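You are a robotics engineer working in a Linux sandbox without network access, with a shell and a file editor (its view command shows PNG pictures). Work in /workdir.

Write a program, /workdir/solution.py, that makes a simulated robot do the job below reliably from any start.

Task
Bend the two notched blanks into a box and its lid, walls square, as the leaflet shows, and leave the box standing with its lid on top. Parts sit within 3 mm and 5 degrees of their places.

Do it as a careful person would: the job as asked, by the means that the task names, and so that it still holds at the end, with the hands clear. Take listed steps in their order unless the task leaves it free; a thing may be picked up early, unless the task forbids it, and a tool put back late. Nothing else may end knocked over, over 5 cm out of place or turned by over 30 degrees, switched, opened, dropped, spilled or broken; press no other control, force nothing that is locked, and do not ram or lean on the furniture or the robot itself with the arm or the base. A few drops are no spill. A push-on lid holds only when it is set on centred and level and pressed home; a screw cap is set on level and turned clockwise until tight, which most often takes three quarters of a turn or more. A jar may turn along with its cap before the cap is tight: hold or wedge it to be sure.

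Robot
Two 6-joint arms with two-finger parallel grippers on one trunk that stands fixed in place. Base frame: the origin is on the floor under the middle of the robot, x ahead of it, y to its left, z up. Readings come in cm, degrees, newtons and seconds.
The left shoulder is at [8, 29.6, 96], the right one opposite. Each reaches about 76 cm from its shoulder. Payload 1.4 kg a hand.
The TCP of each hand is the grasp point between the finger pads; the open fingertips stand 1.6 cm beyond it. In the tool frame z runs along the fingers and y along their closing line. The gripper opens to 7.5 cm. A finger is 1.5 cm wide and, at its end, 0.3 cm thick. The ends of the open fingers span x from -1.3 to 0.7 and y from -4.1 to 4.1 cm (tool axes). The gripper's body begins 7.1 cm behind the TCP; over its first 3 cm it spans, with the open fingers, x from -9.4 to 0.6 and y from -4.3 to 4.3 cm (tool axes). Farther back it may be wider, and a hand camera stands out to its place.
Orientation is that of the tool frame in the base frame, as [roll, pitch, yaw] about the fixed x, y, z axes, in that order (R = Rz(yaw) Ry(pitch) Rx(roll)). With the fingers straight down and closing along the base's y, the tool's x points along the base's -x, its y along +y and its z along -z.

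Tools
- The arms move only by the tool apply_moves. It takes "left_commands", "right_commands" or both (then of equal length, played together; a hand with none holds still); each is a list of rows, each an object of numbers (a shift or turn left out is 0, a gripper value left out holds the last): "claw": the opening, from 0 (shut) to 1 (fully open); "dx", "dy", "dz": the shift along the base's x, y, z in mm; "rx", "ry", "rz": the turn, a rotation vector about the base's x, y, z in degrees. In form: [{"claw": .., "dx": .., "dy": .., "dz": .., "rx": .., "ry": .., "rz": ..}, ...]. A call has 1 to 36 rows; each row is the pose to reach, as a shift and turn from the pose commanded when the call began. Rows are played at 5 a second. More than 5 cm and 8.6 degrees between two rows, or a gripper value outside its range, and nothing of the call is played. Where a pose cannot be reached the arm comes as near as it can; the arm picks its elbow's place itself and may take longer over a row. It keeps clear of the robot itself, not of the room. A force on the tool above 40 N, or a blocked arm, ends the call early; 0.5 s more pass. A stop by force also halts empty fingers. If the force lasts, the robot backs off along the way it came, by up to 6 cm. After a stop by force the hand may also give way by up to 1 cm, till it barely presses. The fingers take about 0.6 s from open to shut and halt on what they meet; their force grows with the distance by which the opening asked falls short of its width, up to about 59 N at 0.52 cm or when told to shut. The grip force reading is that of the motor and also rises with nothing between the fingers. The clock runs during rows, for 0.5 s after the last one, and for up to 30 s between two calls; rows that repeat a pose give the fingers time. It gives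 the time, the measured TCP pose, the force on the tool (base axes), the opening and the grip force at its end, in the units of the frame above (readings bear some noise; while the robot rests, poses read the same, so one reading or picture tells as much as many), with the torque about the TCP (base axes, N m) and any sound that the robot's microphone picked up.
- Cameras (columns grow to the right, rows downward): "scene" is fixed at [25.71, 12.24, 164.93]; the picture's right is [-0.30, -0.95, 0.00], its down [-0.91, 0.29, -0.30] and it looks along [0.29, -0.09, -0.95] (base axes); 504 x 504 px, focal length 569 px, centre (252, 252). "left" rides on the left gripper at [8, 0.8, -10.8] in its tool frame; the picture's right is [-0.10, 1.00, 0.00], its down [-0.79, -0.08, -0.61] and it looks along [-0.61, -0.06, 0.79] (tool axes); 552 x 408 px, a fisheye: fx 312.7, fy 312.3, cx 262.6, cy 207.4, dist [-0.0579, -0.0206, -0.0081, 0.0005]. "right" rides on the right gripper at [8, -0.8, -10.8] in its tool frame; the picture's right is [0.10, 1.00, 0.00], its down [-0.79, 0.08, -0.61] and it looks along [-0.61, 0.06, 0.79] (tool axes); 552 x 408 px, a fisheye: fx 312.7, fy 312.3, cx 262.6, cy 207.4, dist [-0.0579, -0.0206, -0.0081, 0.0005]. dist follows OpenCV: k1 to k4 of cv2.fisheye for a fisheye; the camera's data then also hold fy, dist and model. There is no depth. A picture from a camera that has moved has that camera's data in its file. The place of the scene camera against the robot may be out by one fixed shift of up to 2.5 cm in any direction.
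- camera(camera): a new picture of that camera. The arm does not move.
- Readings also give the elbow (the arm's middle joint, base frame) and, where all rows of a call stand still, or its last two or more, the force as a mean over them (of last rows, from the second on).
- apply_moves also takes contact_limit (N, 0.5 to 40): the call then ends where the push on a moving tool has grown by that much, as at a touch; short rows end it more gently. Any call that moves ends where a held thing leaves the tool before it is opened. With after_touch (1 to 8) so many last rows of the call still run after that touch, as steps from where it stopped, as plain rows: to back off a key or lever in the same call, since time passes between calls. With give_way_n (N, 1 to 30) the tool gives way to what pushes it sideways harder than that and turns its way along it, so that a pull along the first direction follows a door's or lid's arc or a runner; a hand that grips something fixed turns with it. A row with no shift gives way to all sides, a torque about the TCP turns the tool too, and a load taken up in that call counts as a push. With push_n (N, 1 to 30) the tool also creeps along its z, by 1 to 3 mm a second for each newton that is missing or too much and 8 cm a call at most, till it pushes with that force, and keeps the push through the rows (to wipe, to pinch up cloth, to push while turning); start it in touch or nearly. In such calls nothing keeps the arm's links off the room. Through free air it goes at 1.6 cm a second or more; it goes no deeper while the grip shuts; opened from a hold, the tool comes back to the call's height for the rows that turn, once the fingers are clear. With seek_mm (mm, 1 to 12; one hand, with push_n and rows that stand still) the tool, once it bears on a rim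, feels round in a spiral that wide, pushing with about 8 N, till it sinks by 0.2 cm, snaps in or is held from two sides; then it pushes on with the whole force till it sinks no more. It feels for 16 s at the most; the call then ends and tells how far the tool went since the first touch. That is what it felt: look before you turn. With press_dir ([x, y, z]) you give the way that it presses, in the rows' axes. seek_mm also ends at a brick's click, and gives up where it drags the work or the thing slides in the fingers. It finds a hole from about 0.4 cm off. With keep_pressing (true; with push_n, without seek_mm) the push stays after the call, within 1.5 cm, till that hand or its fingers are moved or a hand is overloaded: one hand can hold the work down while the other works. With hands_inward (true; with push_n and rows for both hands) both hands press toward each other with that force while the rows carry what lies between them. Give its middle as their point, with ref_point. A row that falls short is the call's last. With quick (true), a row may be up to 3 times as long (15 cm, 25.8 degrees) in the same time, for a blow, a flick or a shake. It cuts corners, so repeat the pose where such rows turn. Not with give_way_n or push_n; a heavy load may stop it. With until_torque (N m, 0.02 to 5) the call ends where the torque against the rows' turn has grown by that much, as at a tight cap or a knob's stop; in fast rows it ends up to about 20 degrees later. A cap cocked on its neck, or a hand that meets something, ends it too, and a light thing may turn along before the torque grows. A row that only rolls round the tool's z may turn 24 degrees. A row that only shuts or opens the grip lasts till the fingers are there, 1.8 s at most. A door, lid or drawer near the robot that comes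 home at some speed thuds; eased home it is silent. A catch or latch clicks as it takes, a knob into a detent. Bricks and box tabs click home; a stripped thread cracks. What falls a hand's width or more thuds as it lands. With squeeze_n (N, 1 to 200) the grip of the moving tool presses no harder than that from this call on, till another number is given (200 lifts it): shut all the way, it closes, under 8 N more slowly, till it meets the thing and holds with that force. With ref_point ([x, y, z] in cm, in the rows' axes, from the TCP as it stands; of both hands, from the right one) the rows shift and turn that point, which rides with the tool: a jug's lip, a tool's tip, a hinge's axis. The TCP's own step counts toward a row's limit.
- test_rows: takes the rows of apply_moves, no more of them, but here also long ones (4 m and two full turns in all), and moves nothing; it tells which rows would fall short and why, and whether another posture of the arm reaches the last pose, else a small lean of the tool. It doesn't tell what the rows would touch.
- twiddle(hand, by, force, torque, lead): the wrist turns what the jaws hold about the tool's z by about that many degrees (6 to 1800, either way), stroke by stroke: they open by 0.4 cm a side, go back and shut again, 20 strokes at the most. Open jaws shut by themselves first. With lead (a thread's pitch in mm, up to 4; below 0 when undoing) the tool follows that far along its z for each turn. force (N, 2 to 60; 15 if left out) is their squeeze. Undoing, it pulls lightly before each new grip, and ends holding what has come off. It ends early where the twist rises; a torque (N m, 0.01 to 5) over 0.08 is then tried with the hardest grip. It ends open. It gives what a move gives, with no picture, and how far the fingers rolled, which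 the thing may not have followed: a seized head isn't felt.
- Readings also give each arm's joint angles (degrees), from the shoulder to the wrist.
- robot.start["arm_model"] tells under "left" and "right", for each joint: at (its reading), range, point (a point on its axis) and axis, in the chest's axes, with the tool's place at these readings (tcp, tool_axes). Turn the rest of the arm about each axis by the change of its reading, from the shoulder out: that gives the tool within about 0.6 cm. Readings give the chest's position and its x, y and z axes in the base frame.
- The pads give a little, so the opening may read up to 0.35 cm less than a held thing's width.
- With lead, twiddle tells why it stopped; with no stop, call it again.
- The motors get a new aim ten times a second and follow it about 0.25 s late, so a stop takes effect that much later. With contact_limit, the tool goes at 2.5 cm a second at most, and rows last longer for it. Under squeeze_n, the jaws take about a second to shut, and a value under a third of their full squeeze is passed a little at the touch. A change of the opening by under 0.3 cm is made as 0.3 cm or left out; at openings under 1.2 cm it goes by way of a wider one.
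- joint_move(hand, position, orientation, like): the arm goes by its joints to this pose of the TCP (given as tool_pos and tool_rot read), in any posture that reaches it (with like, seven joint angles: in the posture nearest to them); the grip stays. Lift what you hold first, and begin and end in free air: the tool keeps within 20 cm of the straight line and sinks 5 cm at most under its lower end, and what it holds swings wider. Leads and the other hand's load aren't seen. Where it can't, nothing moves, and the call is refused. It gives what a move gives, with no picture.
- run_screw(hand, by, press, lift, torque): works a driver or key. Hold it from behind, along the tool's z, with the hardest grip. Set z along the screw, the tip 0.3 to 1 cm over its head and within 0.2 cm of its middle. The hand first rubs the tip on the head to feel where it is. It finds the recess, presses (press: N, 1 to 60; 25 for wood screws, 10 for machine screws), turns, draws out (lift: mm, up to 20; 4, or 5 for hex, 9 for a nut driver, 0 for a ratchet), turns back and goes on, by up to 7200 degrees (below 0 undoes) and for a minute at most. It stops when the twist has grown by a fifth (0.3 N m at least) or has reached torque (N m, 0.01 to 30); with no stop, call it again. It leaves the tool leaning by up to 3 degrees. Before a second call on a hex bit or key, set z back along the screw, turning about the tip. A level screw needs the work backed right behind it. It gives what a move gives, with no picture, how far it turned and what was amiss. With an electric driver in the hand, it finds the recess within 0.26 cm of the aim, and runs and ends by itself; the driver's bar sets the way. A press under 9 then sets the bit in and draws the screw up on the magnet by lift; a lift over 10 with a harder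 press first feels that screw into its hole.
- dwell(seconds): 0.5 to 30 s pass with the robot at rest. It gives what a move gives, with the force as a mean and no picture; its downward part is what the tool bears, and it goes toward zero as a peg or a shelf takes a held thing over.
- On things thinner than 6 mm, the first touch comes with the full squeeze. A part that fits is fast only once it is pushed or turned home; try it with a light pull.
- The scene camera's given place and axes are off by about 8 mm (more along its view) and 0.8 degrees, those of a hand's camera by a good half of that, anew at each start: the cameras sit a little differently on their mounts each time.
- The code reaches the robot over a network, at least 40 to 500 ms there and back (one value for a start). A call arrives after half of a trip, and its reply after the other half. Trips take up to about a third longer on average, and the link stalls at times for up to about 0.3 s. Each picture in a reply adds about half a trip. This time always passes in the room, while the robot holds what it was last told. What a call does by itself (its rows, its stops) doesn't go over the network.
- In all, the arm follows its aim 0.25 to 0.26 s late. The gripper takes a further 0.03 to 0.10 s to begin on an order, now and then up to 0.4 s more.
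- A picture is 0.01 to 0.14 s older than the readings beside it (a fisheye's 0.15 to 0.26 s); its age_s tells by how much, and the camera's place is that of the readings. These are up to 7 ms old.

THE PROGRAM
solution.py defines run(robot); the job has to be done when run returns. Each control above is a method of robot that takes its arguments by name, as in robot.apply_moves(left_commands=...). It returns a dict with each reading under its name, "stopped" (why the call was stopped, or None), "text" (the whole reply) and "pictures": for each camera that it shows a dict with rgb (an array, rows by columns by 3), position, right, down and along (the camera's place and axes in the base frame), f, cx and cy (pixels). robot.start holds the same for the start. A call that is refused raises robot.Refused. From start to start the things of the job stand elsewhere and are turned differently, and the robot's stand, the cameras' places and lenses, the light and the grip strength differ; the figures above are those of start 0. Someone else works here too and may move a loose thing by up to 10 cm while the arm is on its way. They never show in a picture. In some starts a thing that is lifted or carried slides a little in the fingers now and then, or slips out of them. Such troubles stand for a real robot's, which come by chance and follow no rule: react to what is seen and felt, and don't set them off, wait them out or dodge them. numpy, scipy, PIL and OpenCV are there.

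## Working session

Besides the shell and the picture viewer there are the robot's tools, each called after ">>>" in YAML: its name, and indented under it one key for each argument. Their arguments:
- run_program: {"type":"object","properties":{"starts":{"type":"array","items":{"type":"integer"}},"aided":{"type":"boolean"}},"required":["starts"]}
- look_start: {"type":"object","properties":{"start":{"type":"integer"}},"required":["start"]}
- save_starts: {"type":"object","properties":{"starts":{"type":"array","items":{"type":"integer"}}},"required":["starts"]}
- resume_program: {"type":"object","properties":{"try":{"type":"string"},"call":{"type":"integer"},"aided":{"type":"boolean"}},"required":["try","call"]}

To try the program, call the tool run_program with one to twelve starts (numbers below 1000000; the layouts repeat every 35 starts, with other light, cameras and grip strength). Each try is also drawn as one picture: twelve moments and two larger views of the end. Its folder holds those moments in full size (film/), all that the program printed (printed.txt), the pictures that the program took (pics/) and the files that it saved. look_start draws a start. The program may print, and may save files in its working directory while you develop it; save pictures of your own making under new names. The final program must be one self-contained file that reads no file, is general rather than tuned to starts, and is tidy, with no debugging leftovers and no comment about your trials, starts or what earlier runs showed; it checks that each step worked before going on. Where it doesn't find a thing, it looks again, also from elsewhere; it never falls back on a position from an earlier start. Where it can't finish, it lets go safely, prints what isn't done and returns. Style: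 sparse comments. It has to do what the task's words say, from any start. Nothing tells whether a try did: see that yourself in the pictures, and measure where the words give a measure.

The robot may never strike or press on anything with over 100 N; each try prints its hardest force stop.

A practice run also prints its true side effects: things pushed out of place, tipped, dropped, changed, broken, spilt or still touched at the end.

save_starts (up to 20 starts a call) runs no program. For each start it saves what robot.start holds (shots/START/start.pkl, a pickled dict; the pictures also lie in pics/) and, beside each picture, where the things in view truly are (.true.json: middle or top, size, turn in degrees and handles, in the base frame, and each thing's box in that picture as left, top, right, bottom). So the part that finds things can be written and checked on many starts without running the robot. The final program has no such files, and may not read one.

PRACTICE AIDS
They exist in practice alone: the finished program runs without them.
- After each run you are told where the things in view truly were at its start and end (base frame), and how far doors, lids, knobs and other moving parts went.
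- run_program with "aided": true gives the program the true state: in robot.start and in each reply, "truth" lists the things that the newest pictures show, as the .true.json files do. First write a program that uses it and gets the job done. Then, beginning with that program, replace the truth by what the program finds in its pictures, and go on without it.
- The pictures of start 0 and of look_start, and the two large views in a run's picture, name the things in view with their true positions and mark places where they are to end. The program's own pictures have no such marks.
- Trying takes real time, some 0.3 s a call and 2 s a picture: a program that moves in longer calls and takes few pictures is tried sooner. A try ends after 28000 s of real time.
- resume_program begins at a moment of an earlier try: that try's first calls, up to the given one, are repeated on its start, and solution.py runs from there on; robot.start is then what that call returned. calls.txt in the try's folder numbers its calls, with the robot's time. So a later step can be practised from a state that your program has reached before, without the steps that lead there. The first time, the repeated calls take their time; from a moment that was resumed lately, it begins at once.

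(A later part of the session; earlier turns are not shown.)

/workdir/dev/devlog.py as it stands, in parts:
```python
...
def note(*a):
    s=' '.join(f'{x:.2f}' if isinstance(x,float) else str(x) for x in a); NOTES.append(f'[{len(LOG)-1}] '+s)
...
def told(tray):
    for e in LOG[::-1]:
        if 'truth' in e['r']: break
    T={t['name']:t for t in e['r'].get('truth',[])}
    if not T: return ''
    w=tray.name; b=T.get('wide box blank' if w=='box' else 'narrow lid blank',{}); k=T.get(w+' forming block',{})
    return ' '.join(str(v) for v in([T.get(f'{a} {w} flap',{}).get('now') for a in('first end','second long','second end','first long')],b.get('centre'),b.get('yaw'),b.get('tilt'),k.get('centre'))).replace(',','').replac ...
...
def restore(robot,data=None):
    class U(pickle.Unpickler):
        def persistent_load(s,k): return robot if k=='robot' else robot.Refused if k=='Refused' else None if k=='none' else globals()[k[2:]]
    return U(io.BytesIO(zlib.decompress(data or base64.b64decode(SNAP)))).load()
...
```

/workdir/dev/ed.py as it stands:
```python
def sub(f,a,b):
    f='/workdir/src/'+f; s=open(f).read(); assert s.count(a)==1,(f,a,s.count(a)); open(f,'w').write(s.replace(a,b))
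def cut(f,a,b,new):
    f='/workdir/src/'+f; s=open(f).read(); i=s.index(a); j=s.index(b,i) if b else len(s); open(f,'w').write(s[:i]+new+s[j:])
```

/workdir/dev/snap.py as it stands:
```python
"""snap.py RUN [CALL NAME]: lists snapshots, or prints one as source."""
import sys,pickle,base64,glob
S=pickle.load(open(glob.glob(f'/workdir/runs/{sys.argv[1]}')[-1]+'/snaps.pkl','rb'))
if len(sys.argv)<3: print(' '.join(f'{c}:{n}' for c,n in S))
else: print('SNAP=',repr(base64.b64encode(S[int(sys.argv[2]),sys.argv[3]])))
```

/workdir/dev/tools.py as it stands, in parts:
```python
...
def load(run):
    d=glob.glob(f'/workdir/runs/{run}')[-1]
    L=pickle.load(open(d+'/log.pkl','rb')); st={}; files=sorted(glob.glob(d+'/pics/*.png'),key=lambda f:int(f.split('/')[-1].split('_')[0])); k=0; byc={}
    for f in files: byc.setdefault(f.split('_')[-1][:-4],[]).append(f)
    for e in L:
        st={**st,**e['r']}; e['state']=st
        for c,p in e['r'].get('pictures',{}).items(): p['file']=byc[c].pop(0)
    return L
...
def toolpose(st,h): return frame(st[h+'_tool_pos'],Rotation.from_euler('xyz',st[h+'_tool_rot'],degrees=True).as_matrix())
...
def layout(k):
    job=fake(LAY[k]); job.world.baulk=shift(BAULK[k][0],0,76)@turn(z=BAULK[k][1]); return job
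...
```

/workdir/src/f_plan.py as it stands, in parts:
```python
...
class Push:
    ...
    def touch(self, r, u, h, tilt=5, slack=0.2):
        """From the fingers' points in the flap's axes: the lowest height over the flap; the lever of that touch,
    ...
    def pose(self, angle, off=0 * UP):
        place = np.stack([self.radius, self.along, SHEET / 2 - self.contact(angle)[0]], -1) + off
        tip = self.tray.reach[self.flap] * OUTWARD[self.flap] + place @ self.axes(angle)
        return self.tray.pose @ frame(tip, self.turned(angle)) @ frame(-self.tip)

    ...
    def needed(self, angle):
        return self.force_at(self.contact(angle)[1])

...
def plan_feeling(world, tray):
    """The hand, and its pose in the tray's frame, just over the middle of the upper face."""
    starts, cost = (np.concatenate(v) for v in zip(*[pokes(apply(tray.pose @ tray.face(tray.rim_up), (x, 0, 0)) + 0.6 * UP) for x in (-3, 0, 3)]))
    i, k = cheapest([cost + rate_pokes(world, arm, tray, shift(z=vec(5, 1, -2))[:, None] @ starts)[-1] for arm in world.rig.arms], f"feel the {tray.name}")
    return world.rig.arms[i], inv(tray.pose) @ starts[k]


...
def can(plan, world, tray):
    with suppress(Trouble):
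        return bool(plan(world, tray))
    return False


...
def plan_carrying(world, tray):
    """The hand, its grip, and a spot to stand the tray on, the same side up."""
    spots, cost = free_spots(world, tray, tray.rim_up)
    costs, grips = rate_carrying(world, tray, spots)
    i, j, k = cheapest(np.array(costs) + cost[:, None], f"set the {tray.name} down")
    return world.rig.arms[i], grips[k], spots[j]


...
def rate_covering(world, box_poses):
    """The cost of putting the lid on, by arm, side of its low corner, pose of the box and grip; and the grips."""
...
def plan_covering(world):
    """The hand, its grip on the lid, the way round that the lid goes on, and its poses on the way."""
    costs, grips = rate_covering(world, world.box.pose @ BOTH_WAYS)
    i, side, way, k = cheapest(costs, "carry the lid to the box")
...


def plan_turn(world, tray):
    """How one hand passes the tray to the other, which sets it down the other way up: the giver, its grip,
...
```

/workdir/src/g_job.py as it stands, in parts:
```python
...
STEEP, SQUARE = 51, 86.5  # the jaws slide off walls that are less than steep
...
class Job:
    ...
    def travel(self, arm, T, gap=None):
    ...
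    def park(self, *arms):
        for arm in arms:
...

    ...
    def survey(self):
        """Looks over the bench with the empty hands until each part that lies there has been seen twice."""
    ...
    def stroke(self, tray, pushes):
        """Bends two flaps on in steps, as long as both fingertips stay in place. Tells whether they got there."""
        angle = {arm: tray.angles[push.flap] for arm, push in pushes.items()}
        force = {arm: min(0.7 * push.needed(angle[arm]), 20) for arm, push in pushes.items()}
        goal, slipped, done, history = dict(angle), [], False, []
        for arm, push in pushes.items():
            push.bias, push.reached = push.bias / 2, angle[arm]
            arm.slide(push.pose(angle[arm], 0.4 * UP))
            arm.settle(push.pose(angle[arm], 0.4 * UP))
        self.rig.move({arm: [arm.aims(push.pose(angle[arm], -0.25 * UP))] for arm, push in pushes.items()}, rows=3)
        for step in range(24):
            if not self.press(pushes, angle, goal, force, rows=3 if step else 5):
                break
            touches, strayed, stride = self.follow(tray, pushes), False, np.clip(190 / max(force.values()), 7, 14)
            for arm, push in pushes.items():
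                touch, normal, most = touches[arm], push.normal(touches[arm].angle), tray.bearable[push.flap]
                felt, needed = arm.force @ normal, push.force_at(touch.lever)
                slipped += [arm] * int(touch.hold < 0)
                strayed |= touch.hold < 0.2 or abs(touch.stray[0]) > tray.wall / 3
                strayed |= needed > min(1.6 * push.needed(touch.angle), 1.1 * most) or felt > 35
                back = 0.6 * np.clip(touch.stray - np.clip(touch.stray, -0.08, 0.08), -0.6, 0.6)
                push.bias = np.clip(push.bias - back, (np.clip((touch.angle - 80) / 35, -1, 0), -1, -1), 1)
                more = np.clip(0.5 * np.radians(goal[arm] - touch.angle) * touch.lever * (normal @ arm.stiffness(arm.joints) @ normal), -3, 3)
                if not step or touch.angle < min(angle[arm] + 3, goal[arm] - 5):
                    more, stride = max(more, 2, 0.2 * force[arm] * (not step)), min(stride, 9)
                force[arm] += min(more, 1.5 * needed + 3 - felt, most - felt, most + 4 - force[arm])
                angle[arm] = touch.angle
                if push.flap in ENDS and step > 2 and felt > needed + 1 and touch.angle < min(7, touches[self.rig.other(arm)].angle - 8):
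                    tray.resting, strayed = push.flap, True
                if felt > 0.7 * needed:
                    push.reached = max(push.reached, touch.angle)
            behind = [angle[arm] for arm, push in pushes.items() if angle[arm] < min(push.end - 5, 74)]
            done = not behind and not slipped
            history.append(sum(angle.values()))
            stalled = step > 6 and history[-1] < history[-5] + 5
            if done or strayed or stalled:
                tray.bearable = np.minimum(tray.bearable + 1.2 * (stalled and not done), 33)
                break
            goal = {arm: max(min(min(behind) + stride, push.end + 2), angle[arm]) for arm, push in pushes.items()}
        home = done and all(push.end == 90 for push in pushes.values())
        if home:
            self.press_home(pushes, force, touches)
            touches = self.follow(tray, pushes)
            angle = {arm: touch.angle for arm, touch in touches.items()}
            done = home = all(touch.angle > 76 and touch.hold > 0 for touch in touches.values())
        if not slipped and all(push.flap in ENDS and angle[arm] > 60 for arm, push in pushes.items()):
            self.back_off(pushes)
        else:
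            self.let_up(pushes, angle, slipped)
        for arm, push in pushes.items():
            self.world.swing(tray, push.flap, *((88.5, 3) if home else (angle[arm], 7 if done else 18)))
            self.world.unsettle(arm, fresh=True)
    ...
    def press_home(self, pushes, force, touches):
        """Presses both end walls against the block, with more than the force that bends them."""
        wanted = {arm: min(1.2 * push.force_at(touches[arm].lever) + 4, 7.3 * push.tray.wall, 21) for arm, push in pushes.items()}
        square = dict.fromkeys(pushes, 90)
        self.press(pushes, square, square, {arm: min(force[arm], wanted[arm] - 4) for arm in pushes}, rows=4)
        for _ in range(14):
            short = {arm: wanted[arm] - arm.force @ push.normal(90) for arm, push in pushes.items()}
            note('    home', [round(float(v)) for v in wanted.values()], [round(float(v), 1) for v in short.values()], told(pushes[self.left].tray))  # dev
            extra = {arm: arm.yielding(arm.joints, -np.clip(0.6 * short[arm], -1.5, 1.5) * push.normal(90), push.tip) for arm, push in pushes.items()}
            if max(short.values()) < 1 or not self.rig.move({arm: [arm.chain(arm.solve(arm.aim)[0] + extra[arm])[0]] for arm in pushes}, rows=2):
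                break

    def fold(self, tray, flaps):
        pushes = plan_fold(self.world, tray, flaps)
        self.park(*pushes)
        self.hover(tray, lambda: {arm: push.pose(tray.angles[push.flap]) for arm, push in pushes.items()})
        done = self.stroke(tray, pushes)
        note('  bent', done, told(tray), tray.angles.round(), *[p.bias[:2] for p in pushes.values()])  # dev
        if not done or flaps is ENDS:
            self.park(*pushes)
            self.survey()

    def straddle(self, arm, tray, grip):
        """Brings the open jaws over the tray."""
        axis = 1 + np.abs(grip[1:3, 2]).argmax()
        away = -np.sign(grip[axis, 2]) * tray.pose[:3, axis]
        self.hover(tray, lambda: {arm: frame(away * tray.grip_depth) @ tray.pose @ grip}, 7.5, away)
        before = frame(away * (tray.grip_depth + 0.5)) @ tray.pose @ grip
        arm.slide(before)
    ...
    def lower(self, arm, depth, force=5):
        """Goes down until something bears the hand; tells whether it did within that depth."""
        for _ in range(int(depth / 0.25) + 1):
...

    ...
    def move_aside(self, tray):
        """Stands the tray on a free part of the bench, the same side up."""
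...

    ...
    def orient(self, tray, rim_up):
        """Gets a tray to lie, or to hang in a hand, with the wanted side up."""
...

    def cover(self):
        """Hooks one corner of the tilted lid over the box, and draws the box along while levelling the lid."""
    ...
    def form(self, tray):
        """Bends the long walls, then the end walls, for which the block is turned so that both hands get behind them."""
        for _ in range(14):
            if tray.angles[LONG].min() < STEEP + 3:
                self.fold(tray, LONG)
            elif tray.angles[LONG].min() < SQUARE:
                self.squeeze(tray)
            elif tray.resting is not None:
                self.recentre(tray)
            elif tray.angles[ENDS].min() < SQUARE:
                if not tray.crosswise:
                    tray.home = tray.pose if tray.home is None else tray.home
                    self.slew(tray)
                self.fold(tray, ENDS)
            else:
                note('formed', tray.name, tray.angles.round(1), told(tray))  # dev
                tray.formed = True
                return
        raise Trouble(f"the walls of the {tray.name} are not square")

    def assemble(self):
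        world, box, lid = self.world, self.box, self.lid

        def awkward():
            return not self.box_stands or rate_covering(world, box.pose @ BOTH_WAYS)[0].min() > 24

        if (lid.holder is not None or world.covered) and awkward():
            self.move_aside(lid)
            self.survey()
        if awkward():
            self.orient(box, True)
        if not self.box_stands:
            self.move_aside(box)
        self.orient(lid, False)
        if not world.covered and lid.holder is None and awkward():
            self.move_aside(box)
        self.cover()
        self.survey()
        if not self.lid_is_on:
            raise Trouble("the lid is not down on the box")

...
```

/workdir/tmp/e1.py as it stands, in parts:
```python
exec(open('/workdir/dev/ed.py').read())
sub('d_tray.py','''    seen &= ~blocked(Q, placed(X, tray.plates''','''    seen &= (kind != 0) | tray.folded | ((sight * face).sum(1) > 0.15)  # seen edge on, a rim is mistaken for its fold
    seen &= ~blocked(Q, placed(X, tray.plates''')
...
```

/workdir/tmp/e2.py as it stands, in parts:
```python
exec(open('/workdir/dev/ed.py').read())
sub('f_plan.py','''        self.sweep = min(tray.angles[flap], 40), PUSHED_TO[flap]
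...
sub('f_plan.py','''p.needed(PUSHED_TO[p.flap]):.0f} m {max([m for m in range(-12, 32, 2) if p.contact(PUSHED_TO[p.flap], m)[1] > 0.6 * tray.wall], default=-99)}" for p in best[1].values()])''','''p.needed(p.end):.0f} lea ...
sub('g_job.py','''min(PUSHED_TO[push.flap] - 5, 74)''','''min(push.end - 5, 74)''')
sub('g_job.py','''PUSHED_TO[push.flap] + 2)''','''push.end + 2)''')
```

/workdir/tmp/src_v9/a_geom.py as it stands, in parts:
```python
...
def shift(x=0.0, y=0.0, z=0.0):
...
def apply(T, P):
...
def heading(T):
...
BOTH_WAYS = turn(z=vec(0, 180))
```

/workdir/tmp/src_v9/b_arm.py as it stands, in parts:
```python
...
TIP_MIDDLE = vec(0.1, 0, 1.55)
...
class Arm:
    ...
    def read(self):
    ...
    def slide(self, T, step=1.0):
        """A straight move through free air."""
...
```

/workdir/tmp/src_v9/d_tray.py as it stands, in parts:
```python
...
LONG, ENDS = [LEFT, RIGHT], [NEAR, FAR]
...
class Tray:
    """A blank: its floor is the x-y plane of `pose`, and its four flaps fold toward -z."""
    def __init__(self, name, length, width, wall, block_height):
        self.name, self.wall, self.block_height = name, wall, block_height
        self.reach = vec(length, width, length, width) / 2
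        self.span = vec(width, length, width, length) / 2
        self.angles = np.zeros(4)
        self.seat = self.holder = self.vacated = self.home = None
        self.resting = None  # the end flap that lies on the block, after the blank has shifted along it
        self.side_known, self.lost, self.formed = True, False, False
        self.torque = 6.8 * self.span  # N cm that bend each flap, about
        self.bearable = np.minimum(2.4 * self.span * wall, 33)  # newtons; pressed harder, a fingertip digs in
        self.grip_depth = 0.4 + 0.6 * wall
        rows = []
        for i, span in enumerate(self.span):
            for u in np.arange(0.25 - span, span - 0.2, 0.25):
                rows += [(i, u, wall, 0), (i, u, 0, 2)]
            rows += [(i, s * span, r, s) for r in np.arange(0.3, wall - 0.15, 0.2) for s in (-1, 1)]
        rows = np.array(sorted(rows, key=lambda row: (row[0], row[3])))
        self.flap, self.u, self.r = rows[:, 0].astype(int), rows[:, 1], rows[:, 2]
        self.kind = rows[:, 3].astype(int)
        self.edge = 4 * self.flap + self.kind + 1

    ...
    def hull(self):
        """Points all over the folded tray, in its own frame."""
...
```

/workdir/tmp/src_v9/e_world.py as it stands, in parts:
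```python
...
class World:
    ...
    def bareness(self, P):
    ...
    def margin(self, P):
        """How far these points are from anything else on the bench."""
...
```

```bash
cd /workdir; cat > /tmp/e.py <<'E'
exec(open('/workdir/dev/ed.py').read())
cut('g_job.py','''        def awkward():''','''        self.cover()''','''        def handy(pose):
            return rate_covering(world, pose @ BOTH_WAYS)[0].min() < 20

        if (lid.holder is not None or world.covered) and not (self.box_stands and handy(box.pose)):
            self.move_aside(lid)
            self.survey()
        if not self.box_stands:
            self.orient(box, True)
        if not self.box_stands:
            self.move_aside(box)
        self.orient(lid, False)
        if not handy(box.pose):
            self.orient(box, True)
            self.move_aside(box if can(plan_carrying, world, box) and handy(plan_carrying(world, box)[2]) else lid)
''')
E
python3 /tmp/e.py; cat > tmp/t7.py <<'E'
exec(open('/workdir/tmp/v1.py').read().split("if __name__")[0])
import time
def bare(job):
    w=job.world
    P=np.stack(np.meshgrid(np.arange(10,70,.5),np.arange(-40,50,.5),indexing='ij'),-1); edge=w.baulk[0,3]-31
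    b=(P[...,0]>edge)&(P[...,0]<w.baulk[0,3]-2)&(P[...,1]>job.lid.pose[1,3]-14)
    w.bare=cv2.distanceTransform(np.pad(b[1:-1,1:-1].astype('u1'),1),cv2.DIST_L2,5)/2
for lay in range(int(sys.argv[1]),22,2):
    job=layout(lay); w=job.world; b=job.box; bare(job); NOTES.clear(); t0=time.time()
    for t in w.trays: t.angles[:]=90
    try:
        giver,give,meet,take,spot=plan_turn(w,b); t1=time.time()-t0
        b.vacated=b.pose; b.pose=spot
        arm=plan_covering(w)[0]
        print(lay,giver.side,meet[:3,3].round(),'bare',w.bareness(meet[None,:3,3]).round(),'spot',spot[:2,3],round(heading(spot)),w.margin(apply(spot,b.hull())).min().round(1),arm.side,[n.split()[-1] for n in NOTES],round(t1,1))
    except Trouble as e: print(lay,e,NOTES)
E
(python3 tmp/t7.py 0 > /tmp/a0 2>&1 & python3 tmp/t7.py 1 > /tmp/a1 2>&1; wait); sort -n /tmp/a0 /tmp/a1
```

```text
0 right [45.  3. 93.] bare [13.] spot [46. 26.] -165 -0.0 left ['2.85', '8.39', '2.09'] 1.9
1 left [45. -2. 91.] bare [14.] spot [44. -2.] 30 -0.0 right ['1.24', '6.73', '1.78'] 2.2
2 right [37. -3. 96.] bare [12.] spot [34. 18.] -165 -0.0 left ['2.74', '9.22', '2.03'] 2.5
3 left [46. 12. 87.] bare [14.] spot [42. 12.] -15 -0.0 left ['3.06', '10.01', '1.77'] 1.5
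4 left [49. 25. 87.] bare [14.] spot [46. -6.] 0 -0.0 right ['2.06', '10.59', '2.58'] 1.6
5 left [52.  2. 88.] bare [14.] spot [ 56. -14.] 0 -0.0 right ['3.50', '11.47', '2.85'] 1.6
6 right [41. 16. 88.] bare [14.] spot [42. 20.] 165 -0.0 left ['1.90', '7.10', '2.03'] 2.2
7 left [50. -3. 90.] bare [13.] spot [52. -4.] -15 -0.0 right ['3.38', '8.99', '2.04'] 1.9
8 left [47. 22. 92.] bare [13.] spot [48.  2.] -15 -0.0 right ['2.72', '9.06', '2.10'] 1.9
9 left [49.  5. 98.] bare [12.] spot [44.  8.] 15 -0.0 right ['1.28', '7.38', '2.04'] 1.8
10 right [50.  8. 95.] bare [12.] spot [46. 16.] 90 -0.0 left ['4.19', '11.15', '3.75'] 2.0
11 right [43. 10. 92.] bare [14.] spot [42. 14.] -165 -0.0 right ['2.89', '8.09', '2.43'] 2.4
12 right [40.  4. 89.] bare [14.] spot [38. 26.] -75 -0.0 left ['1.70', '7.61', '1.78'] 2.2
13 left [47. 11. 93.] bare [13.] spot [44. -6.] 0 -0.0 left ['1.94', '11.69', '2.03'] 1.7
14 left [45. 26. 98.] bare [12.] spot [40.  4.] 90 -0.0 right ['3.31', '10.02', '1.65'] 1.6
15 left [40. 11. 99.] bare [13.] spot [42. -6.] 0 -0.0 left ['2.33', '12.96', '3.50'] 1.6
16 right [46. 14. 95.] bare [14.] spot [46. 14.] -165 -0.0 right ['3.28', '8.18', '2.87'] 2.2
17 right [34. -2. 92.] bare [14.] spot [36. -2.] 150 -0.0 right ['1.53', '6.08', '1.56'] 2.4
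18 left [41. 24. 90.] bare [14.] spot [34. -2.] -90 -0.0 left ['2.30', '8.43', '1.83'] 1.9
19 left [40.  7. 89.] bare [14.] spot [38.  8.] -15 -0.0 right ['2.22', '7.60', '1.77'] 2.0
20 left [49. 11. 97.] bare [14.] spot [46. 10.] 45 -0.0 right ['2.37', '9.47', '2.11'] 1.5
21 left [46. 11. 89.] bare [13.] spot [44.  0.] 105 -0.0 right ['0.44', '5.07', '1.64'] 2.3
```

```bash
cd /workdir; grep -v " see \|fallen?\|lift \|  choose\|cheapest" runs/073_start12/notes.txt | awk -F'[][]' '$2>=206 && $2<426' | cut -c1-175 | awk '!/ at /|| NR%1==0' | sed -n '1,2p;14,62p'
```

```text
[206]   bent True [0.0 38.7 0.0 44.3] [45.3 -4.1 79.0] -9.0 180 [45.2 -4.1 77.5] [-0. 37. -0. 39.] [0.   0.02] [-0.22  0.  ]
[206] plan lid [6.1 6.3 4.2] 1 [15.2, -17.3, 35.8, 0.6, 1.7, 0.0] N 30/30 lead [10, 14] 3 [6.7, -36.2, -10.6, 0.5, 1.8, 0.0] N 25/29 lead [12, 13]
[238]     r at 47.79 r 1.74 hold 0.55 [ 0.1 -0.2] F [ 2. -2. 27.] | [0.0 56.9 0.0 47.2] [45.2 -4.1 79.0] -10.0 180 [45.2 -4.1 77.5]
[241]     l at 56.66 r 1.54 hold 0.84 [-0.1 -0. ] F [-3.  2. 30.] | [-0. 57. -0. 48.]
[241]     r at 51.04 r 1.72 hold 0.58 [ 0.  -0.2] F [ 3. -5. 27.] | [0.0 57.1 0.0 48.3] [45.2 -4.1 79.0] -10.0 180 [45.2 -4.1 77.5]
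[244]     l at 58.44 r 1.52 hold 0.86 [-0.1  0. ] F [-3.  2. 29.] | [-0. 59. -0. 48.]
[244]     r at 51.46 r 1.70 hold 0.60 [ 0.  -0.1] F [ 5. -4. 27.] | [0.0 60.1 0.0 48.6] [45.2 -4.1 79.0] -10.0 180 [45.2 -4.1 77.5]
[247]     l at 58.80 r 1.52 hold 0.86 [-0.1  0. ] F [-3.  2. 29.] | [-0. 60. -0. 49.]
[247]     r at 52.30 r 1.66 hold 0.64 [-0.  -0.1] F [ 7. -6. 25.] | [0.0 60.3 0.0 48.8] [45.2 -4.0 79.0] -10.0 180 [45.2 -4.1 77.5]
[250]     l at 59.13 r 1.52 hold 0.86 [-0.1  0. ] F [-2.  0. 29.] | [-0. 60. -0. 55.]
[250]     r at 58.57 r 1.66 hold 0.65 [-0.  -0.2] F [ 3. -6. 27.] | [0.0 60.5 0.0 49.6] [45.1 -4.0 79.0] -10.0 180 [45.2 -4.1 77.5]
[251]   bent True [0.0 60.6 0.0 49.6] [45.1 -4.1 79.0] -9.0 180 [45.2 -4.1 77.5] [-0. 59. -0. 59.] [0.13 0.  ] [0.   0.54]
[262] plan lid [6.1 5.1 7. ] 1 [-7.6, -13.5, 39.5, 0.2, 1.8, 2.2] N 26/28 lead [10, 15] 3 [-11.5, -10.7, 8.5, 0.8, 1.9, 2.2] N 26/26 lead [9, 10]
[279]     l at 59.18 r 1.56 hold 0.83 [-0.2 -0.1] F [ 1. -1. 18.] | [-0. 60. -0. 49.]
[279]     r at 50.48 r 1.95 hold 0.75 [0.1 0. ] F [ 2.  2. 14.] | [0.0 60.6 0.0 49.7] [45.1 -4.1 79.0] -9.0 180 [45.2 -4.1 77.5]
[282]     l at 58.68 r 1.51 hold 0.87 [-0.2 -0.1] F [ 1. -0. 26.] | [-0. 60. -0. 58.]
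[282]     r at 59.34 r 1.95 hold 0.75 [ 0.1 -0. ] F [-2. -1. 22.] | [0.0 60.8 0.0 49.8] [45.2 -4.1 79.0] -9.0 180 [45.2 -4.1 77.5]
[283]   bent True [0.0 60.8 0.0 49.9] [45.2 -4.1 79.0] -9.0 180 [45.2 -4.1 77.5] [-0. 59. -0. 59.] [0.12 0.01] [0. 0.]
[294] plan lid [5.9 5.5 5.3] 1 [-12.6, -10.4, 54.9, 0.0, 1.8, 0.0] N 26/28 lead [9, 15] 3 [0.1, -7.2, 1.1, 0.5, 1.9, 0.0] N 27/27 lead [9, 12]
[311]     l at 61.57 r 1.45 hold 1.15 [-0.3 -0.5] F [-0. -2. 18.] | [-0. 61. -0. 52.]
[311]     r at 53.44 r 1.90 hold 0.58 [0.1 0. ] F [ 3.  1. 15.] | [0.0 60.9 0.0 49.9] [45.2 -4.1 79.0] -9.0 180 [45.2 -4.1 77.5]
[314]     l at 61.00 r 1.37 hold 1.22 [-0.4 -0.5] F [-0. -3. 25.] | [-0. 61. -0. 49.]
[314]     r at 52.30 r 1.89 hold 0.57 [0.1 0. ] F [ 3. -1. 21.] | [0.0 61.0 0.0 50.1] [45.2 -4.1 79.0] -9.0 180 [45.2 -4.1 77.5]
[317]     l at 62.03 r 1.39 hold 1.21 [-0.3 -0.5] F [-2. -3. 28.] | [-0. 61. -0. 48.]
[317]     r at 52.32 r 1.90 hold 0.57 [0.1 0. ] F [ 5.  2. 27.] | [0.0 61.1 0.0 50.2] [45.2 -4.1 79.0] -9.0 180 [45.2 -4.1 77.5]
[320]     l at 60.36 r 1.31 hold 1.28 [-0.4 -0.5] F [-0. -3. 28.] | [-0. 61. -0. 51.]
[320]     r at 55.16 r 1.91 hold 0.57 [0.1 0. ] F [ 3.  1. 28.] | [0.0 61.3 0.0 53.4] [45.2 -4.1 79.0] -10.0 180 [45.2 -4.1 77.5]
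[321]   bent False [0.0 61.3 0.0 53.5] [45.2 -4.1 79.0] -9.0 180 [45.2 -4.1 77.5] [-0. 60. -0. 55.] [0.65 1.  ] [-0.02  0.  ]
[331] plan lid [5.9 5.9 3. ] 1 [-0.4, -11.1, 49.7, 0.3, 1.8, 0.0] N 26/29 lead [11, 15] 3 [-18.4, -27.1, -18.2, 0.9, 1.8, 0.0] N 28/28 lead [10, 11]
[349]     l at 61.04 r 1.33 hold 1.26 [-0.4 -0.3] F [ 1.  2. 18.] | [-0. 62. -0. 52.]
[349]     r at 51.01 r 1.71 hold 0.63 [-0.   0.1] F [ 2. -1. 14.] | [0.0 61.4 0.0 53.6] [45.2 -4.1 79.0] -9.0 180 [45.2 -4.1 77.5]
[350]   bent False [0.0 61.4 0.0 53.6] [45.2 -4.1 79.0] -9.0 180 [45.2 -4.1 77.5] [-0. 61. -0. 51.] [0.18 0.16] [0. 0.]
[360] plan lid [5.9 6.  3.5] 1 [28.5, -9.6, 57.1, 0.7, 1.8, 0.0] N 28/28 lead [13, 15] 3 [17.5, -37.2, -42.6, 0.3, 1.8, 0.0] N 26/30 lead [11, 12]
[377]     l at 61.84 r 1.31 hold 1.29 [-0.4 -0.7] F [-1. -0. 18.] | [-0. 61. -0. 53.]
[377]     r at 52.26 r 1.94 hold 0.58 [0.1 0.1] F [ 1. -3. 12.] | [0.0 61.5 0.0 53.7] [45.1 -4.1 79.0] -10.0 180 [45.2 -4.1 77.5]
[378]   bent False [0.0 61.5 0.0 53.7] [45.1 -4.1 79.0] -9.0 180 [45.2 -4.1 77.5] [-0. 62. -0. 52.] [0.22 0.36] [ 0.   -0.02]
[388] plan lid [6.2 5.6 5.1] 1 [5.3, -21.0, 53.4, 0.4, 1.9, -2.2] N 25/27 lead [11, 14] 3 [-1.7, -11.0, 9.7, 0.6, 1.9, -2.2] N 27/26 lead [9, 11]
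[403]     l at 61.46 r 1.42 hold 1.16 [-0.4 -0.4] F [-0. -1. 17.] | [-0. 61. -0. 55.]
[403]     r at 52.16 r 1.73 hold 1.03 [-0.1 -0. ] F [ 3.  2. 12.] | [0.0 61.6 0.0 53.7] [45.1 -4.1 79.0] -9.0 180 -
[406]     l at 60.03 r 1.34 hold 1.23 [-0.5 -0.2] F [ 1. -0. 25.] | [-0. 61. -0. 64.]
[406]     r at 63.82 r 1.74 hold 1.23 [-0.1 -0.3] F [-3. -0. 22.] | [0.0 61.7 0.0 53.9] [45.1 -4.1 79.0] -9.0 180 -
[407]   bent True [0.0 61.7 0.0 53.9] [45.1 -4.1 79.0] -9.0 180 - [-0. 60. -0. 64.] [0.4  0.26] [0.06 0.1 ]
[421]   bear True 1.65 -1.35 [61.25 53.94] [2.67 1.34 9.94] [0.0 61.8 0.0 53.9] [45.2 -4.0 79.0] -10.0 180 -
[422]   bear+ [-0.95 -1.16 19.86] [0.0 61.8 0.0 54.0] [45.2 -4.0 79.0] -10.0 180 -
[423]   squeezed 590 49.90 [-0.91 -1.41 17.66] [0.0 87.8 0.0 89.0] [45.2 -4.0 79.0] -9.0 180 -
```

```bash
cd /workdir; python3 dev/snap.py 073_start0 | tr '\n' ' ' | cut -c280-900; echo; grep  "bent\|formed\|see . lid\|home \[\|lag" runs/073_start0/notes.txt | awk -F'[][]' '$2>=400 && $2<640' | grep -v "home \[.*XX" | awk '/bent|formed/{for(i=n-1;i<=n;i++)if(h[i])print h[i]; delete h; print; c=4; next} /home|lag/{h[++n]=$0;next} c>0{print;c--}' | cut -c1-170 | head -60
```

```text
ke 396:press_home 410:survey 418:fold 428:stroke 440:press_home 455:survey 463:fold 469:stroke 476:press_home 489:survey 497:slew 516:assemble 516:orient 516:turn_over 516:pick 557:set_down 572:orient 572:cover 572:pick 617:survey 

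[407]     lag left -0.03 [ 1.78 -0.96  0.21] [94.1 88.5 86.4 90.5] [47.4 -7.1 79.3] 76.0 178 [47.5 -7.2 77.5]
[407]     lag right 0.04 [ 0.56 -0.22 -0.86] [94.1 88.5 86.4 90.5] [47.4 -7.1 79.3] 76.0 178 [47.5 -7.2 77.5]
[408]   bent True [94.1 88.5 86.4 90.5] [47.4 -7.1 79.3] 76.0 178 [47.5 -7.2 77.5] [88. 88. 88. 91.] [0.  0.1] [0.  0.1]
[414]   see r lid 74 198 chi 3 [-0.2, -0.1, 0.1, 0.2, 0.0, 0.1] [88, 88, 86, 91]
[414]   see l lid 67 195 chi 5 [-0.4, -0.2, 0.0, 0.0, -0.1, 0.2] [88, 88, 86, 91]
[418]   see r lid 83 214 chi 2 [-0.1, -0.0, -0.1, -0.1, 0.0, 0.1] [87, 88, 86, 90]
[418]   see l lid 53 155 chi 4 [-0.5, -0.1, 0.0, -0.0, -0.1, 0.2] [86, 88, 86, 91]
[452]     lag left -0.03 [-0.52  0.   -0.65] [94.3 88.5 86.6 90.5] [47.5 -7.1 79.3] 76.0 178 [47.5 -7.1 77.5]
[452]     lag right 0.11 [ 3.39  0.41 -1.43] [94.3 88.5 86.6 90.5] [47.5 -7.1 79.3] 76.0 178 [47.5 -7.1 77.5]
[453]   bent True [94.3 88.5 86.6 90.5] [47.5 -7.1 79.3] 76.0 178 [47.5 -7.1 77.5] [88. 88. 88. 89.] [0. 0.] [0.   0.36]
[459]   see r lid 84 224 chi 4 [-0.2, -0.0, -0.5, 0.2, 0.1, 0.2] [87, 88, 86, 89]
[459]   see l lid 70 203 chi 9 [-0.5, -0.2, 0.2, 0.0, -0.1, 0.3] [89, 88, 86, 89]
[463]   see r lid 85 219 chi 3 [-0.2, -0.1, 0.1, 0.0, 0.1, 0.1] [89, 88, 86, 89]
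[463]   see l lid 60 174 chi 2 [-0.2, -0.1, 0.1, 0.0, -0.0, 0.1] [88, 88, 86, 89]
[485]     lag left 0.00 [ 2.84 -1.25 -0.76] [95.2 88.5 87.0 90.5] [47.5 -7.1 79.4] 76.0 177 [47.5 -7.1 77.5]
[485]     lag right 0.00 [ 1.14  0.49 -1.37] [95.2 88.5 87.0 90.5] [47.5 -7.1 79.4] 76.0 177 [47.5 -7.1 77.5]
[486]   bent True [95.2 88.5 87.0 90.5] [47.5 -7.1 79.4] 76.0 177 [47.5 -7.1 77.5] [88. 88. 88. 89.] [0.   0.01] [0.05 0.05]
[493]   see r lid 64 172 chi 4 [-0.2, -0.0, -0.5, 0.1, 0.0, 0.1] [87, 88, 86, 89]
[493]   see l lid 85 143 chi 5 [0.4, -0.1, -1.3, 0.7, -0.9, -0.2] [89, 88, 89, 89]
[497]   see r lid 49 110 chi 33 [0.4, 0.0, -2.2, -0.2, 0.3, -0.2] [90, 88, 99, 89]
[497]   see r lid 91 194 chi 7 [0.5, 0.1, -7.6, 0.3, -0.1, 0.6] [89, 88, 91, 89]
[497] formed lid [89.4 87.8 90.8 88.9] [95.2 88.5 87.0 90.5] [47.5 -7.1 79.4] 76.0 177 [47.5 -7.1 77.5]
[500]   see r lid 80 138 chi 7 [0.5, -0.3, -0.4, 0.2, -0.1, -0.1] [89, 88, 92, 89]
[516]   see r lid 75 117 chi 3 [-0.1, -0.2, -0.0, 0.7, 0.0, -0.1] [89, 88, 92, 89]
[574]   see l lid 87 187 chi 14 [0.0, -1.5, 0.7, -0.1, -0.1, -0.0] [89, 88, 91, 89]
[589]   see l lid 87 149 chi 1 [-0.6, -1.0, 0.1, 0.0, -0.0, -0.0] [89, 90, 91, 90]
```

```bash
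cd /workdir; grep  "bent\|plan lid\| r at \|home \[\|slewn\|squeezed" runs/073_start0/notes.txt | awk -F'[][]' '$2>=240 && $2<410' | cut -c1-165 | tail -42
```

```text
[242]     r at 52.75 r 1.82 hold 0.49 [0.2 0. ] F [-0.  0. 24.] | [0.0 60.1 0.0 51.0] [47.2 -4.0 79.0] 1.0 180 [47.2 -4.0 77.5]
[245]     r at 56.85 r 1.81 hold 0.50 [0.1 0. ] F [-0.  1. 26.] | [0.0 63.9 0.0 53.4] [47.3 -4.0 79.0] 1.0 180 [47.2 -4.0 77.5]
[248]     r at 57.79 r 1.80 hold 0.50 [0.1 0.1] F [ 1.  1. 27.] | [0.0 66.3 0.0 55.7] [47.3 -3.9 79.0] 1.0 180 [47.2 -4.0 77.5]
[249]   bent True [0.0 66.3 0.0 55.8] [47.3 -3.9 79.0] 2.0 180 [47.2 -4.0 77.5] [-0. 63. -0. 58.] [-0.04  0.35] [-0.2  0. ]
[265]   squeezed 589 57.20 [-1.89 -1.49 14.64] [0.0 87.8 0.0 90.2] [47.3 -3.9 79.0] 2.0 180 -
[287]   slewn [47.01 -7.08 78.71] 75.65 [0.0 88.5 0.0 90.6] [47.6 -6.9 79.0] 76.0 180 -
[287] plan lid [3.4 3.  6.2] 0 [-16.6, -13.4, -40.6, 0.4, 1.7, 0.0] N 11/12 lead [2, 7] 2 [-5.0, -8.7, -89.7, 0.6, 1.7, 0.0] N 11/13 lead [2, 3]
[301]     r at -1.74 r 1.84 hold 0.79 [ 0.  -0.1] F [1. 0. 8.] | [0.3 88.5 0.2 90.6] [47.6 -6.9 79.0] 76.0 180 [47.5 -7.2 77.5]
[304]     r at 1.50 r 1.92 hold 0.69 [ 0.1 -0. ] F [ 1. -2. 12.] | [7.9 88.5 6.7 90.6] [47.6 -6.9 79.0] 76.0 180 [47.5 -7.2 77.5]
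[307]     r at 22.74 r 1.57 hold 0.83 [ 0.  -0.1] F [-2. -2. 12.] | [14.8 88.5 25.1 90.6] [47.5 -7.1 79.0] 76.0 180 [47.5 -7.2 77.5]
[310]     r at 24.70 r 1.55 hold 0.84 [-0.  -0.1] F [ 0. -3. 10.] | [29.5 88.5 27.4 90.6] [47.5 -7.1 79.0] 76.0 180 [47.5 -7.2 77.5]
[313]     r at 33.63 r 1.54 hold 0.86 [-0.  -0.1] F [-0. -1. 11.] | [40.7 88.5 36.6 90.6] [47.5 -7.1 79.0] 76.0 180 [47.5 -7.2 77.5]
[316]     r at 43.74 r 1.55 hold 0.85 [-0.  -0.1] F [-1. -0. 13.] | [49.6 88.5 41.8 90.6] [47.5 -7.1 79.0] 76.0 180 [47.5 -7.2 77.5]
[319]     r at 50.88 r 1.55 hold 0.87 [-0.  -0.1] F [-0. -1. 13.] | [59.4 88.5 48.6 90.6] [47.5 -7.1 79.0] 76.0 180 [47.5 -7.2 77.5]
[322]     r at 59.62 r 1.53 hold 0.91 [-0.1 -0.1] F [-0.  1. 13.] | [62.4 88.5 58.3 90.6] [47.5 -7.1 79.0] 76.0 180 [47.5 -7.2 77.5]
[325]     r at 75.86 r 1.56 hold 1.03 [-0. -0.] F [-2.  1. 13.] | [68.2 88.5 73.9 90.6] [47.5 -7.1 79.0] 76.0 180 [47.5 -7.2 77.5]
[328]     r at 84.02 r 1.33 hold 1.26 [-0.3  0. ] F [-2. -1. 14.] | [68.8 88.5 75.3 90.6] [47.5 -7.1 79.0] 76.0 180 [47.5 -7.2 77.5]
[330]   bent True  [67. 88. 84. 90.] [-0.12  0.14] [0.1 0.1]
[340] plan lid [ 4.2  3.9 12.6] 0 [5.4, -2.2, 10.4, 0.2, 1.8, -0.8] N 11/11 lead [7, 7] 2 [-37.7, -14.1, -132.2, 0.2, 1.8, -0.8] N 10/12 lead [6, 7]
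[356]     r at 74.21 r 1.53 hold 1.01 [-0.2 -0.4] F [ 1. -0.  8.] | [69.0 88.5 75.5 90.6] [47.5 -7.1 79.0] 76.0 180 [47.5 -7.2 77.5]
[359]     r at 73.69 r 1.38 hold 1.14 [-0.3 -0.6] F [-1. -0. 11.] | [69.8 88.5 75.6 90.6] [47.5 -7.1 79.1] 76.0 180 [47.5 -7.2 77.5]
[362]     r at 74.66 r 1.31 hold 1.22 [-0.4 -0.5] F [-1. -1. 15.] | [83.5 88.5 75.7 90.6] [47.5 -7.1 79.2] 76.0 179 [47.5 -7.2 77.5]
[363]     home [15, 16] [7.0, 3.2] [89.5 88.5 81.6 90.6] [47.5 -7.1 79.3] 76.0 178 [47.5 -7.2 77.5]
[364]     home [15, 16] [5.1, 4.6] [91.9 88.5 82.4 90.6] [47.5 -7.2 80.0] 76.0 172 [47.5 -7.2 77.5]
[365]     home [15, 16] [3.6, 1.7] [91.9 88.5 82.4 90.6] [47.5 -7.2 80.0] 76.0 172 [47.5 -7.2 77.5]
[366]     home [15, 16] [2.7, 1.3] [91.9 88.5 82.4 90.6] [47.4 -7.2 80.0] 76.0 172 [47.5 -7.2 77.5]
[367]     home [15, 16] [1.3, 1.0] [91.9 88.5 82.4 90.6] [47.4 -7.2 80.0] 76.0 172 [47.5 -7.2 77.5]
[368]     home [15, 16] [0.6, -0.6] [91.9 88.5 82.5 90.6] [47.4 -7.2 80.0] 76.0 172 [47.5 -7.2 77.5]
[370]     r at 85.66 r 1.66 hold 1.09 [-0.1 -0.3] F [-1. -2. 17.] | [91.9 88.5 82.5 90.6] [47.4 -7.2 80.0] 76.0 172 [47.5 -7.2 77.5]
[372]   bent True [91.9 88.5 82.5 90.6] [47.5 -7.1 79.0] 76.0 180 [47.5 -7.2 77.5] [88. 88. 88. 90.] [0.   0.14] [0.38 0.69]
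[382] plan lid [3.7 4.2 9.2] 0 [0.0, -51.4, 4.9, 0.8, 1.7, -0.8] N 12/12 lead [8, 8] 2 [-34.9, 11.8, -121.4, 0.6, 1.9, -0.8] N 10/11 lead [6, 6]
[396]     r at 80.95 r 1.80 hold 0.77 [ 0.  -0.3] F [1. 1. 7.] | [92.0 88.5 82.6 90.6] [47.5 -7.1 79.1] 76.0 180 [47.5 -7.2 77.5]
[397]     home [16, 16] [7.2, 5.8] [92.3 88.5 82.8 90.6] [47.5 -7.1 79.2] 76.0 178 [47.5 -7.2 77.5]
[398]     home [16, 16] [5.6, 4.6] [94.1 88.5 85.6 90.6] [47.5 -7.1 79.3] 76.0 178 [47.5 -7.2 77.5]
[399]     home [16, 16] [4.8, 6.5] [94.1 88.5 86.4 90.6] [47.5 -7.1 79.5] 76.0 176 [47.5 -7.2 77.5]
[400]     home [16, 16] [3.2, 4.0] [94.1 88.5 86.4 90.6] [47.4 -7.1 79.5] 76.0 176 [47.5 -7.2 77.5]
[401]     home [16, 16] [0.7, 2.0] [94.1 88.5 86.4 90.6] [47.4 -7.1 79.5] 76.0 176 [47.5 -7.2 77.5]
[402]     home [16, 16] [1.4, 2.3] [94.1 88.5 86.4 90.5] [47.4 -7.1 79.5] 76.0 176 [47.5 -7.2 77.5]
[403]     home [16, 16] [1.0, -0.1] [94.1 88.5 86.4 90.5] [47.4 -7.1 79.5] 76.0 176 [47.5 -7.2 77.5]
[404]     home [16, 16] [-1.5, 0.5] [94.1 88.5 86.4 90.5] [47.4 -7.1 79.5] 76.0 176 [47.5 -7.2 77.5]
[406]     r at 86.68 r 1.91 hold 0.67 [ 0.1 -0.3] F [ 0. -3. 16.] | [94.1 88.5 86.4 90.5] [47.4 -7.1 79.5] 76.0 176 [47.5 -7.2 77.5]
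[408]   bent True [94.1 88.5 86.4 90.5] [47.4 -7.1 79.3] 76.0 178 [47.5 -7.2 77.5] [88. 88. 88. 91.] [0.  0.1] [0.  0.1]
```

```bash
cd /workdir; cat > tmp/g2.py <<'E'
exec(open('/workdir/dev/tools.py').read())
L=load(sys.argv[1]); a,b=int(sys.argv[2]),int(sys.argv[3])
for i in range(a,b):
    e=L[i]; r=e['r']; s=e['state']
    if e['name']=='camera': continue
    T={t['name']:t for t in r.get('truth',[])}; b_=T.get('narrow lid blank',{})
    print(i,*[(apply(toolpose(s,h),TIP_MIDDLE).round(2).tolist(),np.round(s[h+'_force']).astype(int).tolist()) for h in ('left','right')],b_.get('centre'),b_.get('tilt'))
E
python3 tmp/g2.py 073_start0 352 372;  python3 tmp/g2.py 073_start0 392 402; grep " l at " runs/073_start0/notes.txt | awk -F'[][]' '$2>=350 && $2<410' | cut -c1-120
```

```text
352 ([50.29, 0.41, 77.37], [-1, 0, 0]) ([46.39, -15.19, 78.05], [0, 0, 1]) None None
353 ([50.21, 0.1, 77.17], [-1, 3, 1]) ([46.6, -14.92, 77.89], [-1, -3, 1]) [47.5, -7.2, 79.0] 180
354 ([49.97, -0.1, 76.84], [7, 4, -1]) ([46.76, -14.66, 78.22], [-2, -8, 2]) [47.5, -7.1, 79.0] 180
357 ([49.92, -0.24, 76.78], [7, 7, -1]) ([46.91, -14.57, 78.4], [-3, -10, 4]) [47.5, -7.1, 79.0] 180
360 ([49.81, -0.71, 76.93], [5, 9, 0]) ([46.77, -14.33, 78.53], [-3, -14, 5]) [47.5, -7.1, 79.2] 179
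363 ([49.77, -0.88, 77.05], [6, 6, 0]) ([46.72, -14.27, 78.14], [-2, -12, 4]) [47.5, -7.1, 79.3] 178
364 ([49.61, -1.01, 77.32], [3, 10, 1]) ([46.63, -14.03, 78.16], [-1, -12, 2]) [47.5, -7.2, 80.0] 172
365 ([49.62, -1.09, 77.3], [2, 11, 0]) ([46.62, -14.0, 78.18], [-3, -14, 3]) [47.5, -7.2, 80.0] 172
366 ([49.61, -1.13, 77.27], [4, 12, 1]) ([46.57, -13.96, 78.18], [-1, -15, 2]) [47.4, -7.2, 80.0] 172
367 ([49.56, -1.16, 77.23], [4, 12, 0]) ([46.57, -13.94, 78.2], [0, -15, 2]) [47.4, -7.2, 80.0] 172
368 ([49.53, -1.21, 77.16], [7, 13, -1]) ([46.56, -13.9, 78.2], [-2, -17, 4]) [47.4, -7.2, 80.0] 172
371 ([50.1, 0.08, 76.93], [-1, -3, 2]) ([46.54, -15.77, 77.84], [1, 0, -1]) [47.5, -7.1, 79.0] 180
392 ([50.16, -0.22, 77.06], [-3, 2, 0]) ([46.46, -15.06, 77.89], [0, -1, 1]) [47.5, -7.1, 79.0] 180
393 ([49.95, -0.62, 77.02], [-1, 2, -1]) ([46.79, -14.67, 77.75], [-1, -1, 0]) [47.5, -7.1, 79.0] 180
394 ([49.96, -0.84, 77.14], [-3, 9, 0]) ([46.7, -14.48, 77.9], [-2, -6, 0]) [47.5, -7.1, 79.1] 180
397 ([49.88, -0.99, 77.16], [6, 7, 3]) ([46.58, -14.36, 77.85], [-2, -11, 4]) [47.5, -7.1, 79.2] 178
398 ([49.83, -1.11, 77.23], [-1, 12, 1]) ([46.63, -14.23, 77.84], [-2, -11, 3]) [47.5, -7.1, 79.3] 178
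399 ([49.78, -1.14, 77.19], [7, 8, 2]) ([46.62, -14.15, 77.9], [-1, -10, 0]) [47.5, -7.1, 79.5] 176
400 ([49.7, -1.18, 77.24], [4, 13, 1]) ([46.59, -14.05, 77.92], [0, -12, 1]) [47.4, -7.1, 79.5] 176
401 ([49.65, -1.24, 77.2], [4, 14, 1]) ([46.61, -14.02, 77.96], [-3, -13, 0]) [47.4, -7.1, 79.5] 176
[356]     l at 70.62 r 2.25 hold 0.38 [ 0.5 -0.2] F [ 3. -6.  6.] | [73. 88. 76. 90.]
[359]     l at 72.18 r 2.29 hold 0.35 [ 0.6 -0.2] F [ 4. -5.  7.] | [74. 88. 75. 90.]
[362]     l at 85.32 r 2.25 hold 0.66 [ 0.5 -0.2] F [ 1. -2.  9.] | [73. 88. 75. 90.]
[370]     l at 92.14 r 2.08 hold 1.21 [ 1.1 -0.1] F [-1. -4. 14.] | [75. 88. 85. 90.]
[396]     l at 91.34 r 1.77 hold 1.40 [ 0.  -0.3] F [-1.  4.  7.] | [89. 88. 82. 91.]
[406]     l at 93.16 r 2.23 hold 1.19 [ 0.7 -0.2] F [-2.  4. 18.] | [74. 88. 86. 91.]
```

```bash
cd /workdir; for r in 073_start0 073_start7 073_start12 050_start12 050_start5 050_start17 044_start5 044_start4 044_start10 044_start18; do awk -v R=$r '/plan (lid|box)/{t=$3} / l at /{l=$4" "$6" "$9$10} / r at /{r=$4" "$6" "$9$10} /home \[/&&!h{h=1; pre=l" | "r} /bent/{if(h&&t=="lid")print R,pre," => ",l" | "r," ",$4,$6,$12; h=0}' runs/$r/notes.txt; done | cut -c1-170
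```

```text
073_start0 85.32 2.25 [0.5 | 74.66 1.31 [-0.4-0.5]  =>  92.14 2.08 [1.1 | 85.66 1.66 [-0.1-0.3]   [91.9 82.5 180
073_start0 91.34 1.77 [0. | 80.95 1.80 [0.  =>  93.16 2.23 [0.7 | 86.68 1.91 [0.1   [94.1 86.4 178
073_start0 94.80 1.99 [0.2 | 86.41 1.81 [0.2  =>  95.44 2.23 [0.5 | 87.48 2.19 [0.7   [94.3 86.6 178
073_start0 94.37 1.91 [0.2 | 86.82 1.53 [-0.2-0.2]  =>  95.28 1.95 [0.3 | 87.34 1.46 [-0.2-0.1]   [95.2 87.0 177
073_start7 74.20 1.79 [0.10.1] | 81.60 2.09 [0.4  =>  87.67 1.47 [-0.2-0.2] | 94.15 2.06 [0.4   [89.5 93.3 179
073_start12 77.54 2.10 [0.30. | 75.27 1.64 [0.  =>  92.65 2.13 [0.30. | 90.18 2.07 [0.4   [92.8 90.0 179
050_start12 74.35 1.55 [-0.1-0.1] | 82.06 1.70 [-0.1-0.2]  =>  88.46 1.61 [-0.0.] | 95.44 1.74 [-0.10.   [92.2 90.5 180
050_start5 81.05 1.68 [0.0.] | 78.72 1.51 [-0.3-0.3]  =>  88.59 1.70 [0.0.1] | 96.98 2.11 [0.30.2]   [91.7 91.1 180
050_start17 76.98 1.21 [-0.50. | 83.36 1.70 [0.10.1]  =>  84.91 1.34 [-0.40.2] | 87.58 1.66 [0.1   [93.1 79.6 180
050_start17 91.44 2.01 [0.30.4] | 92.73 1.87 [0.2  =>  92.49 1.93 [0.20.4] | 89.11 2.15 [0.4   [93.1 79.7 180
050_start17 76.39 1.74 [-0.-0.] | 87.64 1.93 [0.3  =>  84.16 1.66 [-0.1-0.2] | 87.87 1.93 [0.3   [93.5 89.3 179
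044_start5 86.35 1.56 [-0.10.2] | 82.80 1.44 [-0.2-0.1]  =>  89.52 1.66 [-0.0.1] | 97.38 1.38 [-0.20.   [89.5 89.9 180
044_start4 80.21 1.49 [-0.2-0. | 76.48 1.85 [0.1  =>  88.02 1.68 [0.0.1] | 88.39 1.68 [-0.10.1]   [90.2 92.4 178
044_start10 78.97 1.20 [-0.40. | 79.13 1.50 [-0.1-0.1]  =>  86.06 1.46 [-0.1-0.1] | 92.54 1.56 [-0.-0.2]   [92.1 90.4 180
044_start18 88.53 2.14 [0.5 | 77.26 1.49 [-0.20.2]  =>  87.95 2.20 [0.6 | 72.56 1.07 [-0.60.5]   [74.9 93.0 180
044_start18 87.04 1.45 [-0.20.1] | 74.73 1.64 [0.0.1]  =>  87.69 1.44 [-0.20. | 86.92 1.49 [-0.2-0.1]   [89.6 93.1 180
```

```bash
cd /workdir; cat > /tmp/e.py <<'E'
exec(open('/workdir/dev/ed.py').read())
sub('d_tray.py','''        self.side_known, self.lost, self.formed = True, False, False
''','''        self.side_known, self.lost, self.formed = True, False, False
        self.pressings = 0  # how often the end walls have been pressed against the block
''')
sub('g_job.py','''        goal, slipped, done, history = dict(angle), [], False, []
''','''        goal, slipped, done, history, there = dict(angle), [], False, [], 0
''')
sub('g_job.py','''                strayed |= needed > min(1.6 * push.needed(touch.angle), 1.1 * most) or felt > 35
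''','''                strayed |= needed > min(1.6 * push.needed(touch.angle), 1.1 * most) and touch.angle < push.end - 5 or felt > 35
''')
sub('g_job.py','''            done = not behind and not slipped
''','''            there = 0 if behind else there + 1
            done = not slipped and there > all(push.heavy and push.flap in LONG for push in pushes.values())  # a low wall is easily misread
''')
sub('g_job.py','''min(min(behind) + stride, push.end + 2)''','''min(min(behind, default=90) + stride, push.end + 2)''')
sub('g_job.py','''            self.press_home(pushes, force, touches)
''','''            self.press_home(pushes, force, touches)
            tray.pressings += 1
''')
sub('g_job.py','''            self.park(*pushes)
            self.survey()

    def straddle''','''            self.park(*pushes)
            if done and tray.pressings > 1:
                self.flatten(tray)
            self.survey()

    def flatten(self, tray):
        """Presses the floor back down, as one end rides up when a single wall is pressed home."""
        arm, pose = plan_feeling(self.world, tray)
        self.travel(arm, shift(z=1.5) @ tray.pose @ pose, 0)
        self.lower(arm, 4, 20)
        note('  flattened', arm.force, told(tray))  # dev
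        arm.slide(shift(z=4) @ arm.pose)

    def straddle''')
sub('g_job.py','''            elif tray.angles[ENDS].min() < SQUARE:''','''            elif tray.angles[ENDS].min() < SQUARE - np.clip(tray.pressings - 1, 0, 2):''')
sub('g_job.py','''        for _ in range(14):
            if tray.angles[LONG].min() < STEEP + 3:''','''        for _ in range(16):
            if tray.angles[LONG].min() < STEEP + 3:''')
E
python3 /tmp/e.py; cat > dev/x21.py <<'E'
Tray.pressings=1
CAP=150
def run(robot):
    job,args=restore(robot)
    job.form(job.lid)
E
python3 dev/snap.py 073_start0 | tr '\n' ' ' | cut -c230-330; dev/build.sh dev/x21.py 073_start0 382 fold; grep -n "def plan_feeling" -A5 src/f_plan.py | head -8
```

```text
stroke 362:press_home 374:survey 382:fold 388:stroke 396:press_home 410:survey 418:fold 428:stroke 44
320:def plan_feeling(world, tray):
321-    """The hand, and its pose in the tray's frame, just over the middle of the upper face."""
322-    starts, cost = (np.concatenate(v) for v in zip(*[pokes(apply(tray.pose @ tray.face(tray.rim_up), (x, 0, 0)) + 0.6 * UP) for x in (-3, 0, 3)]))
323-    i, k = cheapest([cost + rate_pokes(world, arm, tray, shift(z=vec(5, 1, -2))[:, None] @ starts)[-1] for arm in world.rig.arms], f"feel the {tray.name}")
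324-    return world.rig.arms[i], inv(tray.pose) @ starts[k]
325-
```

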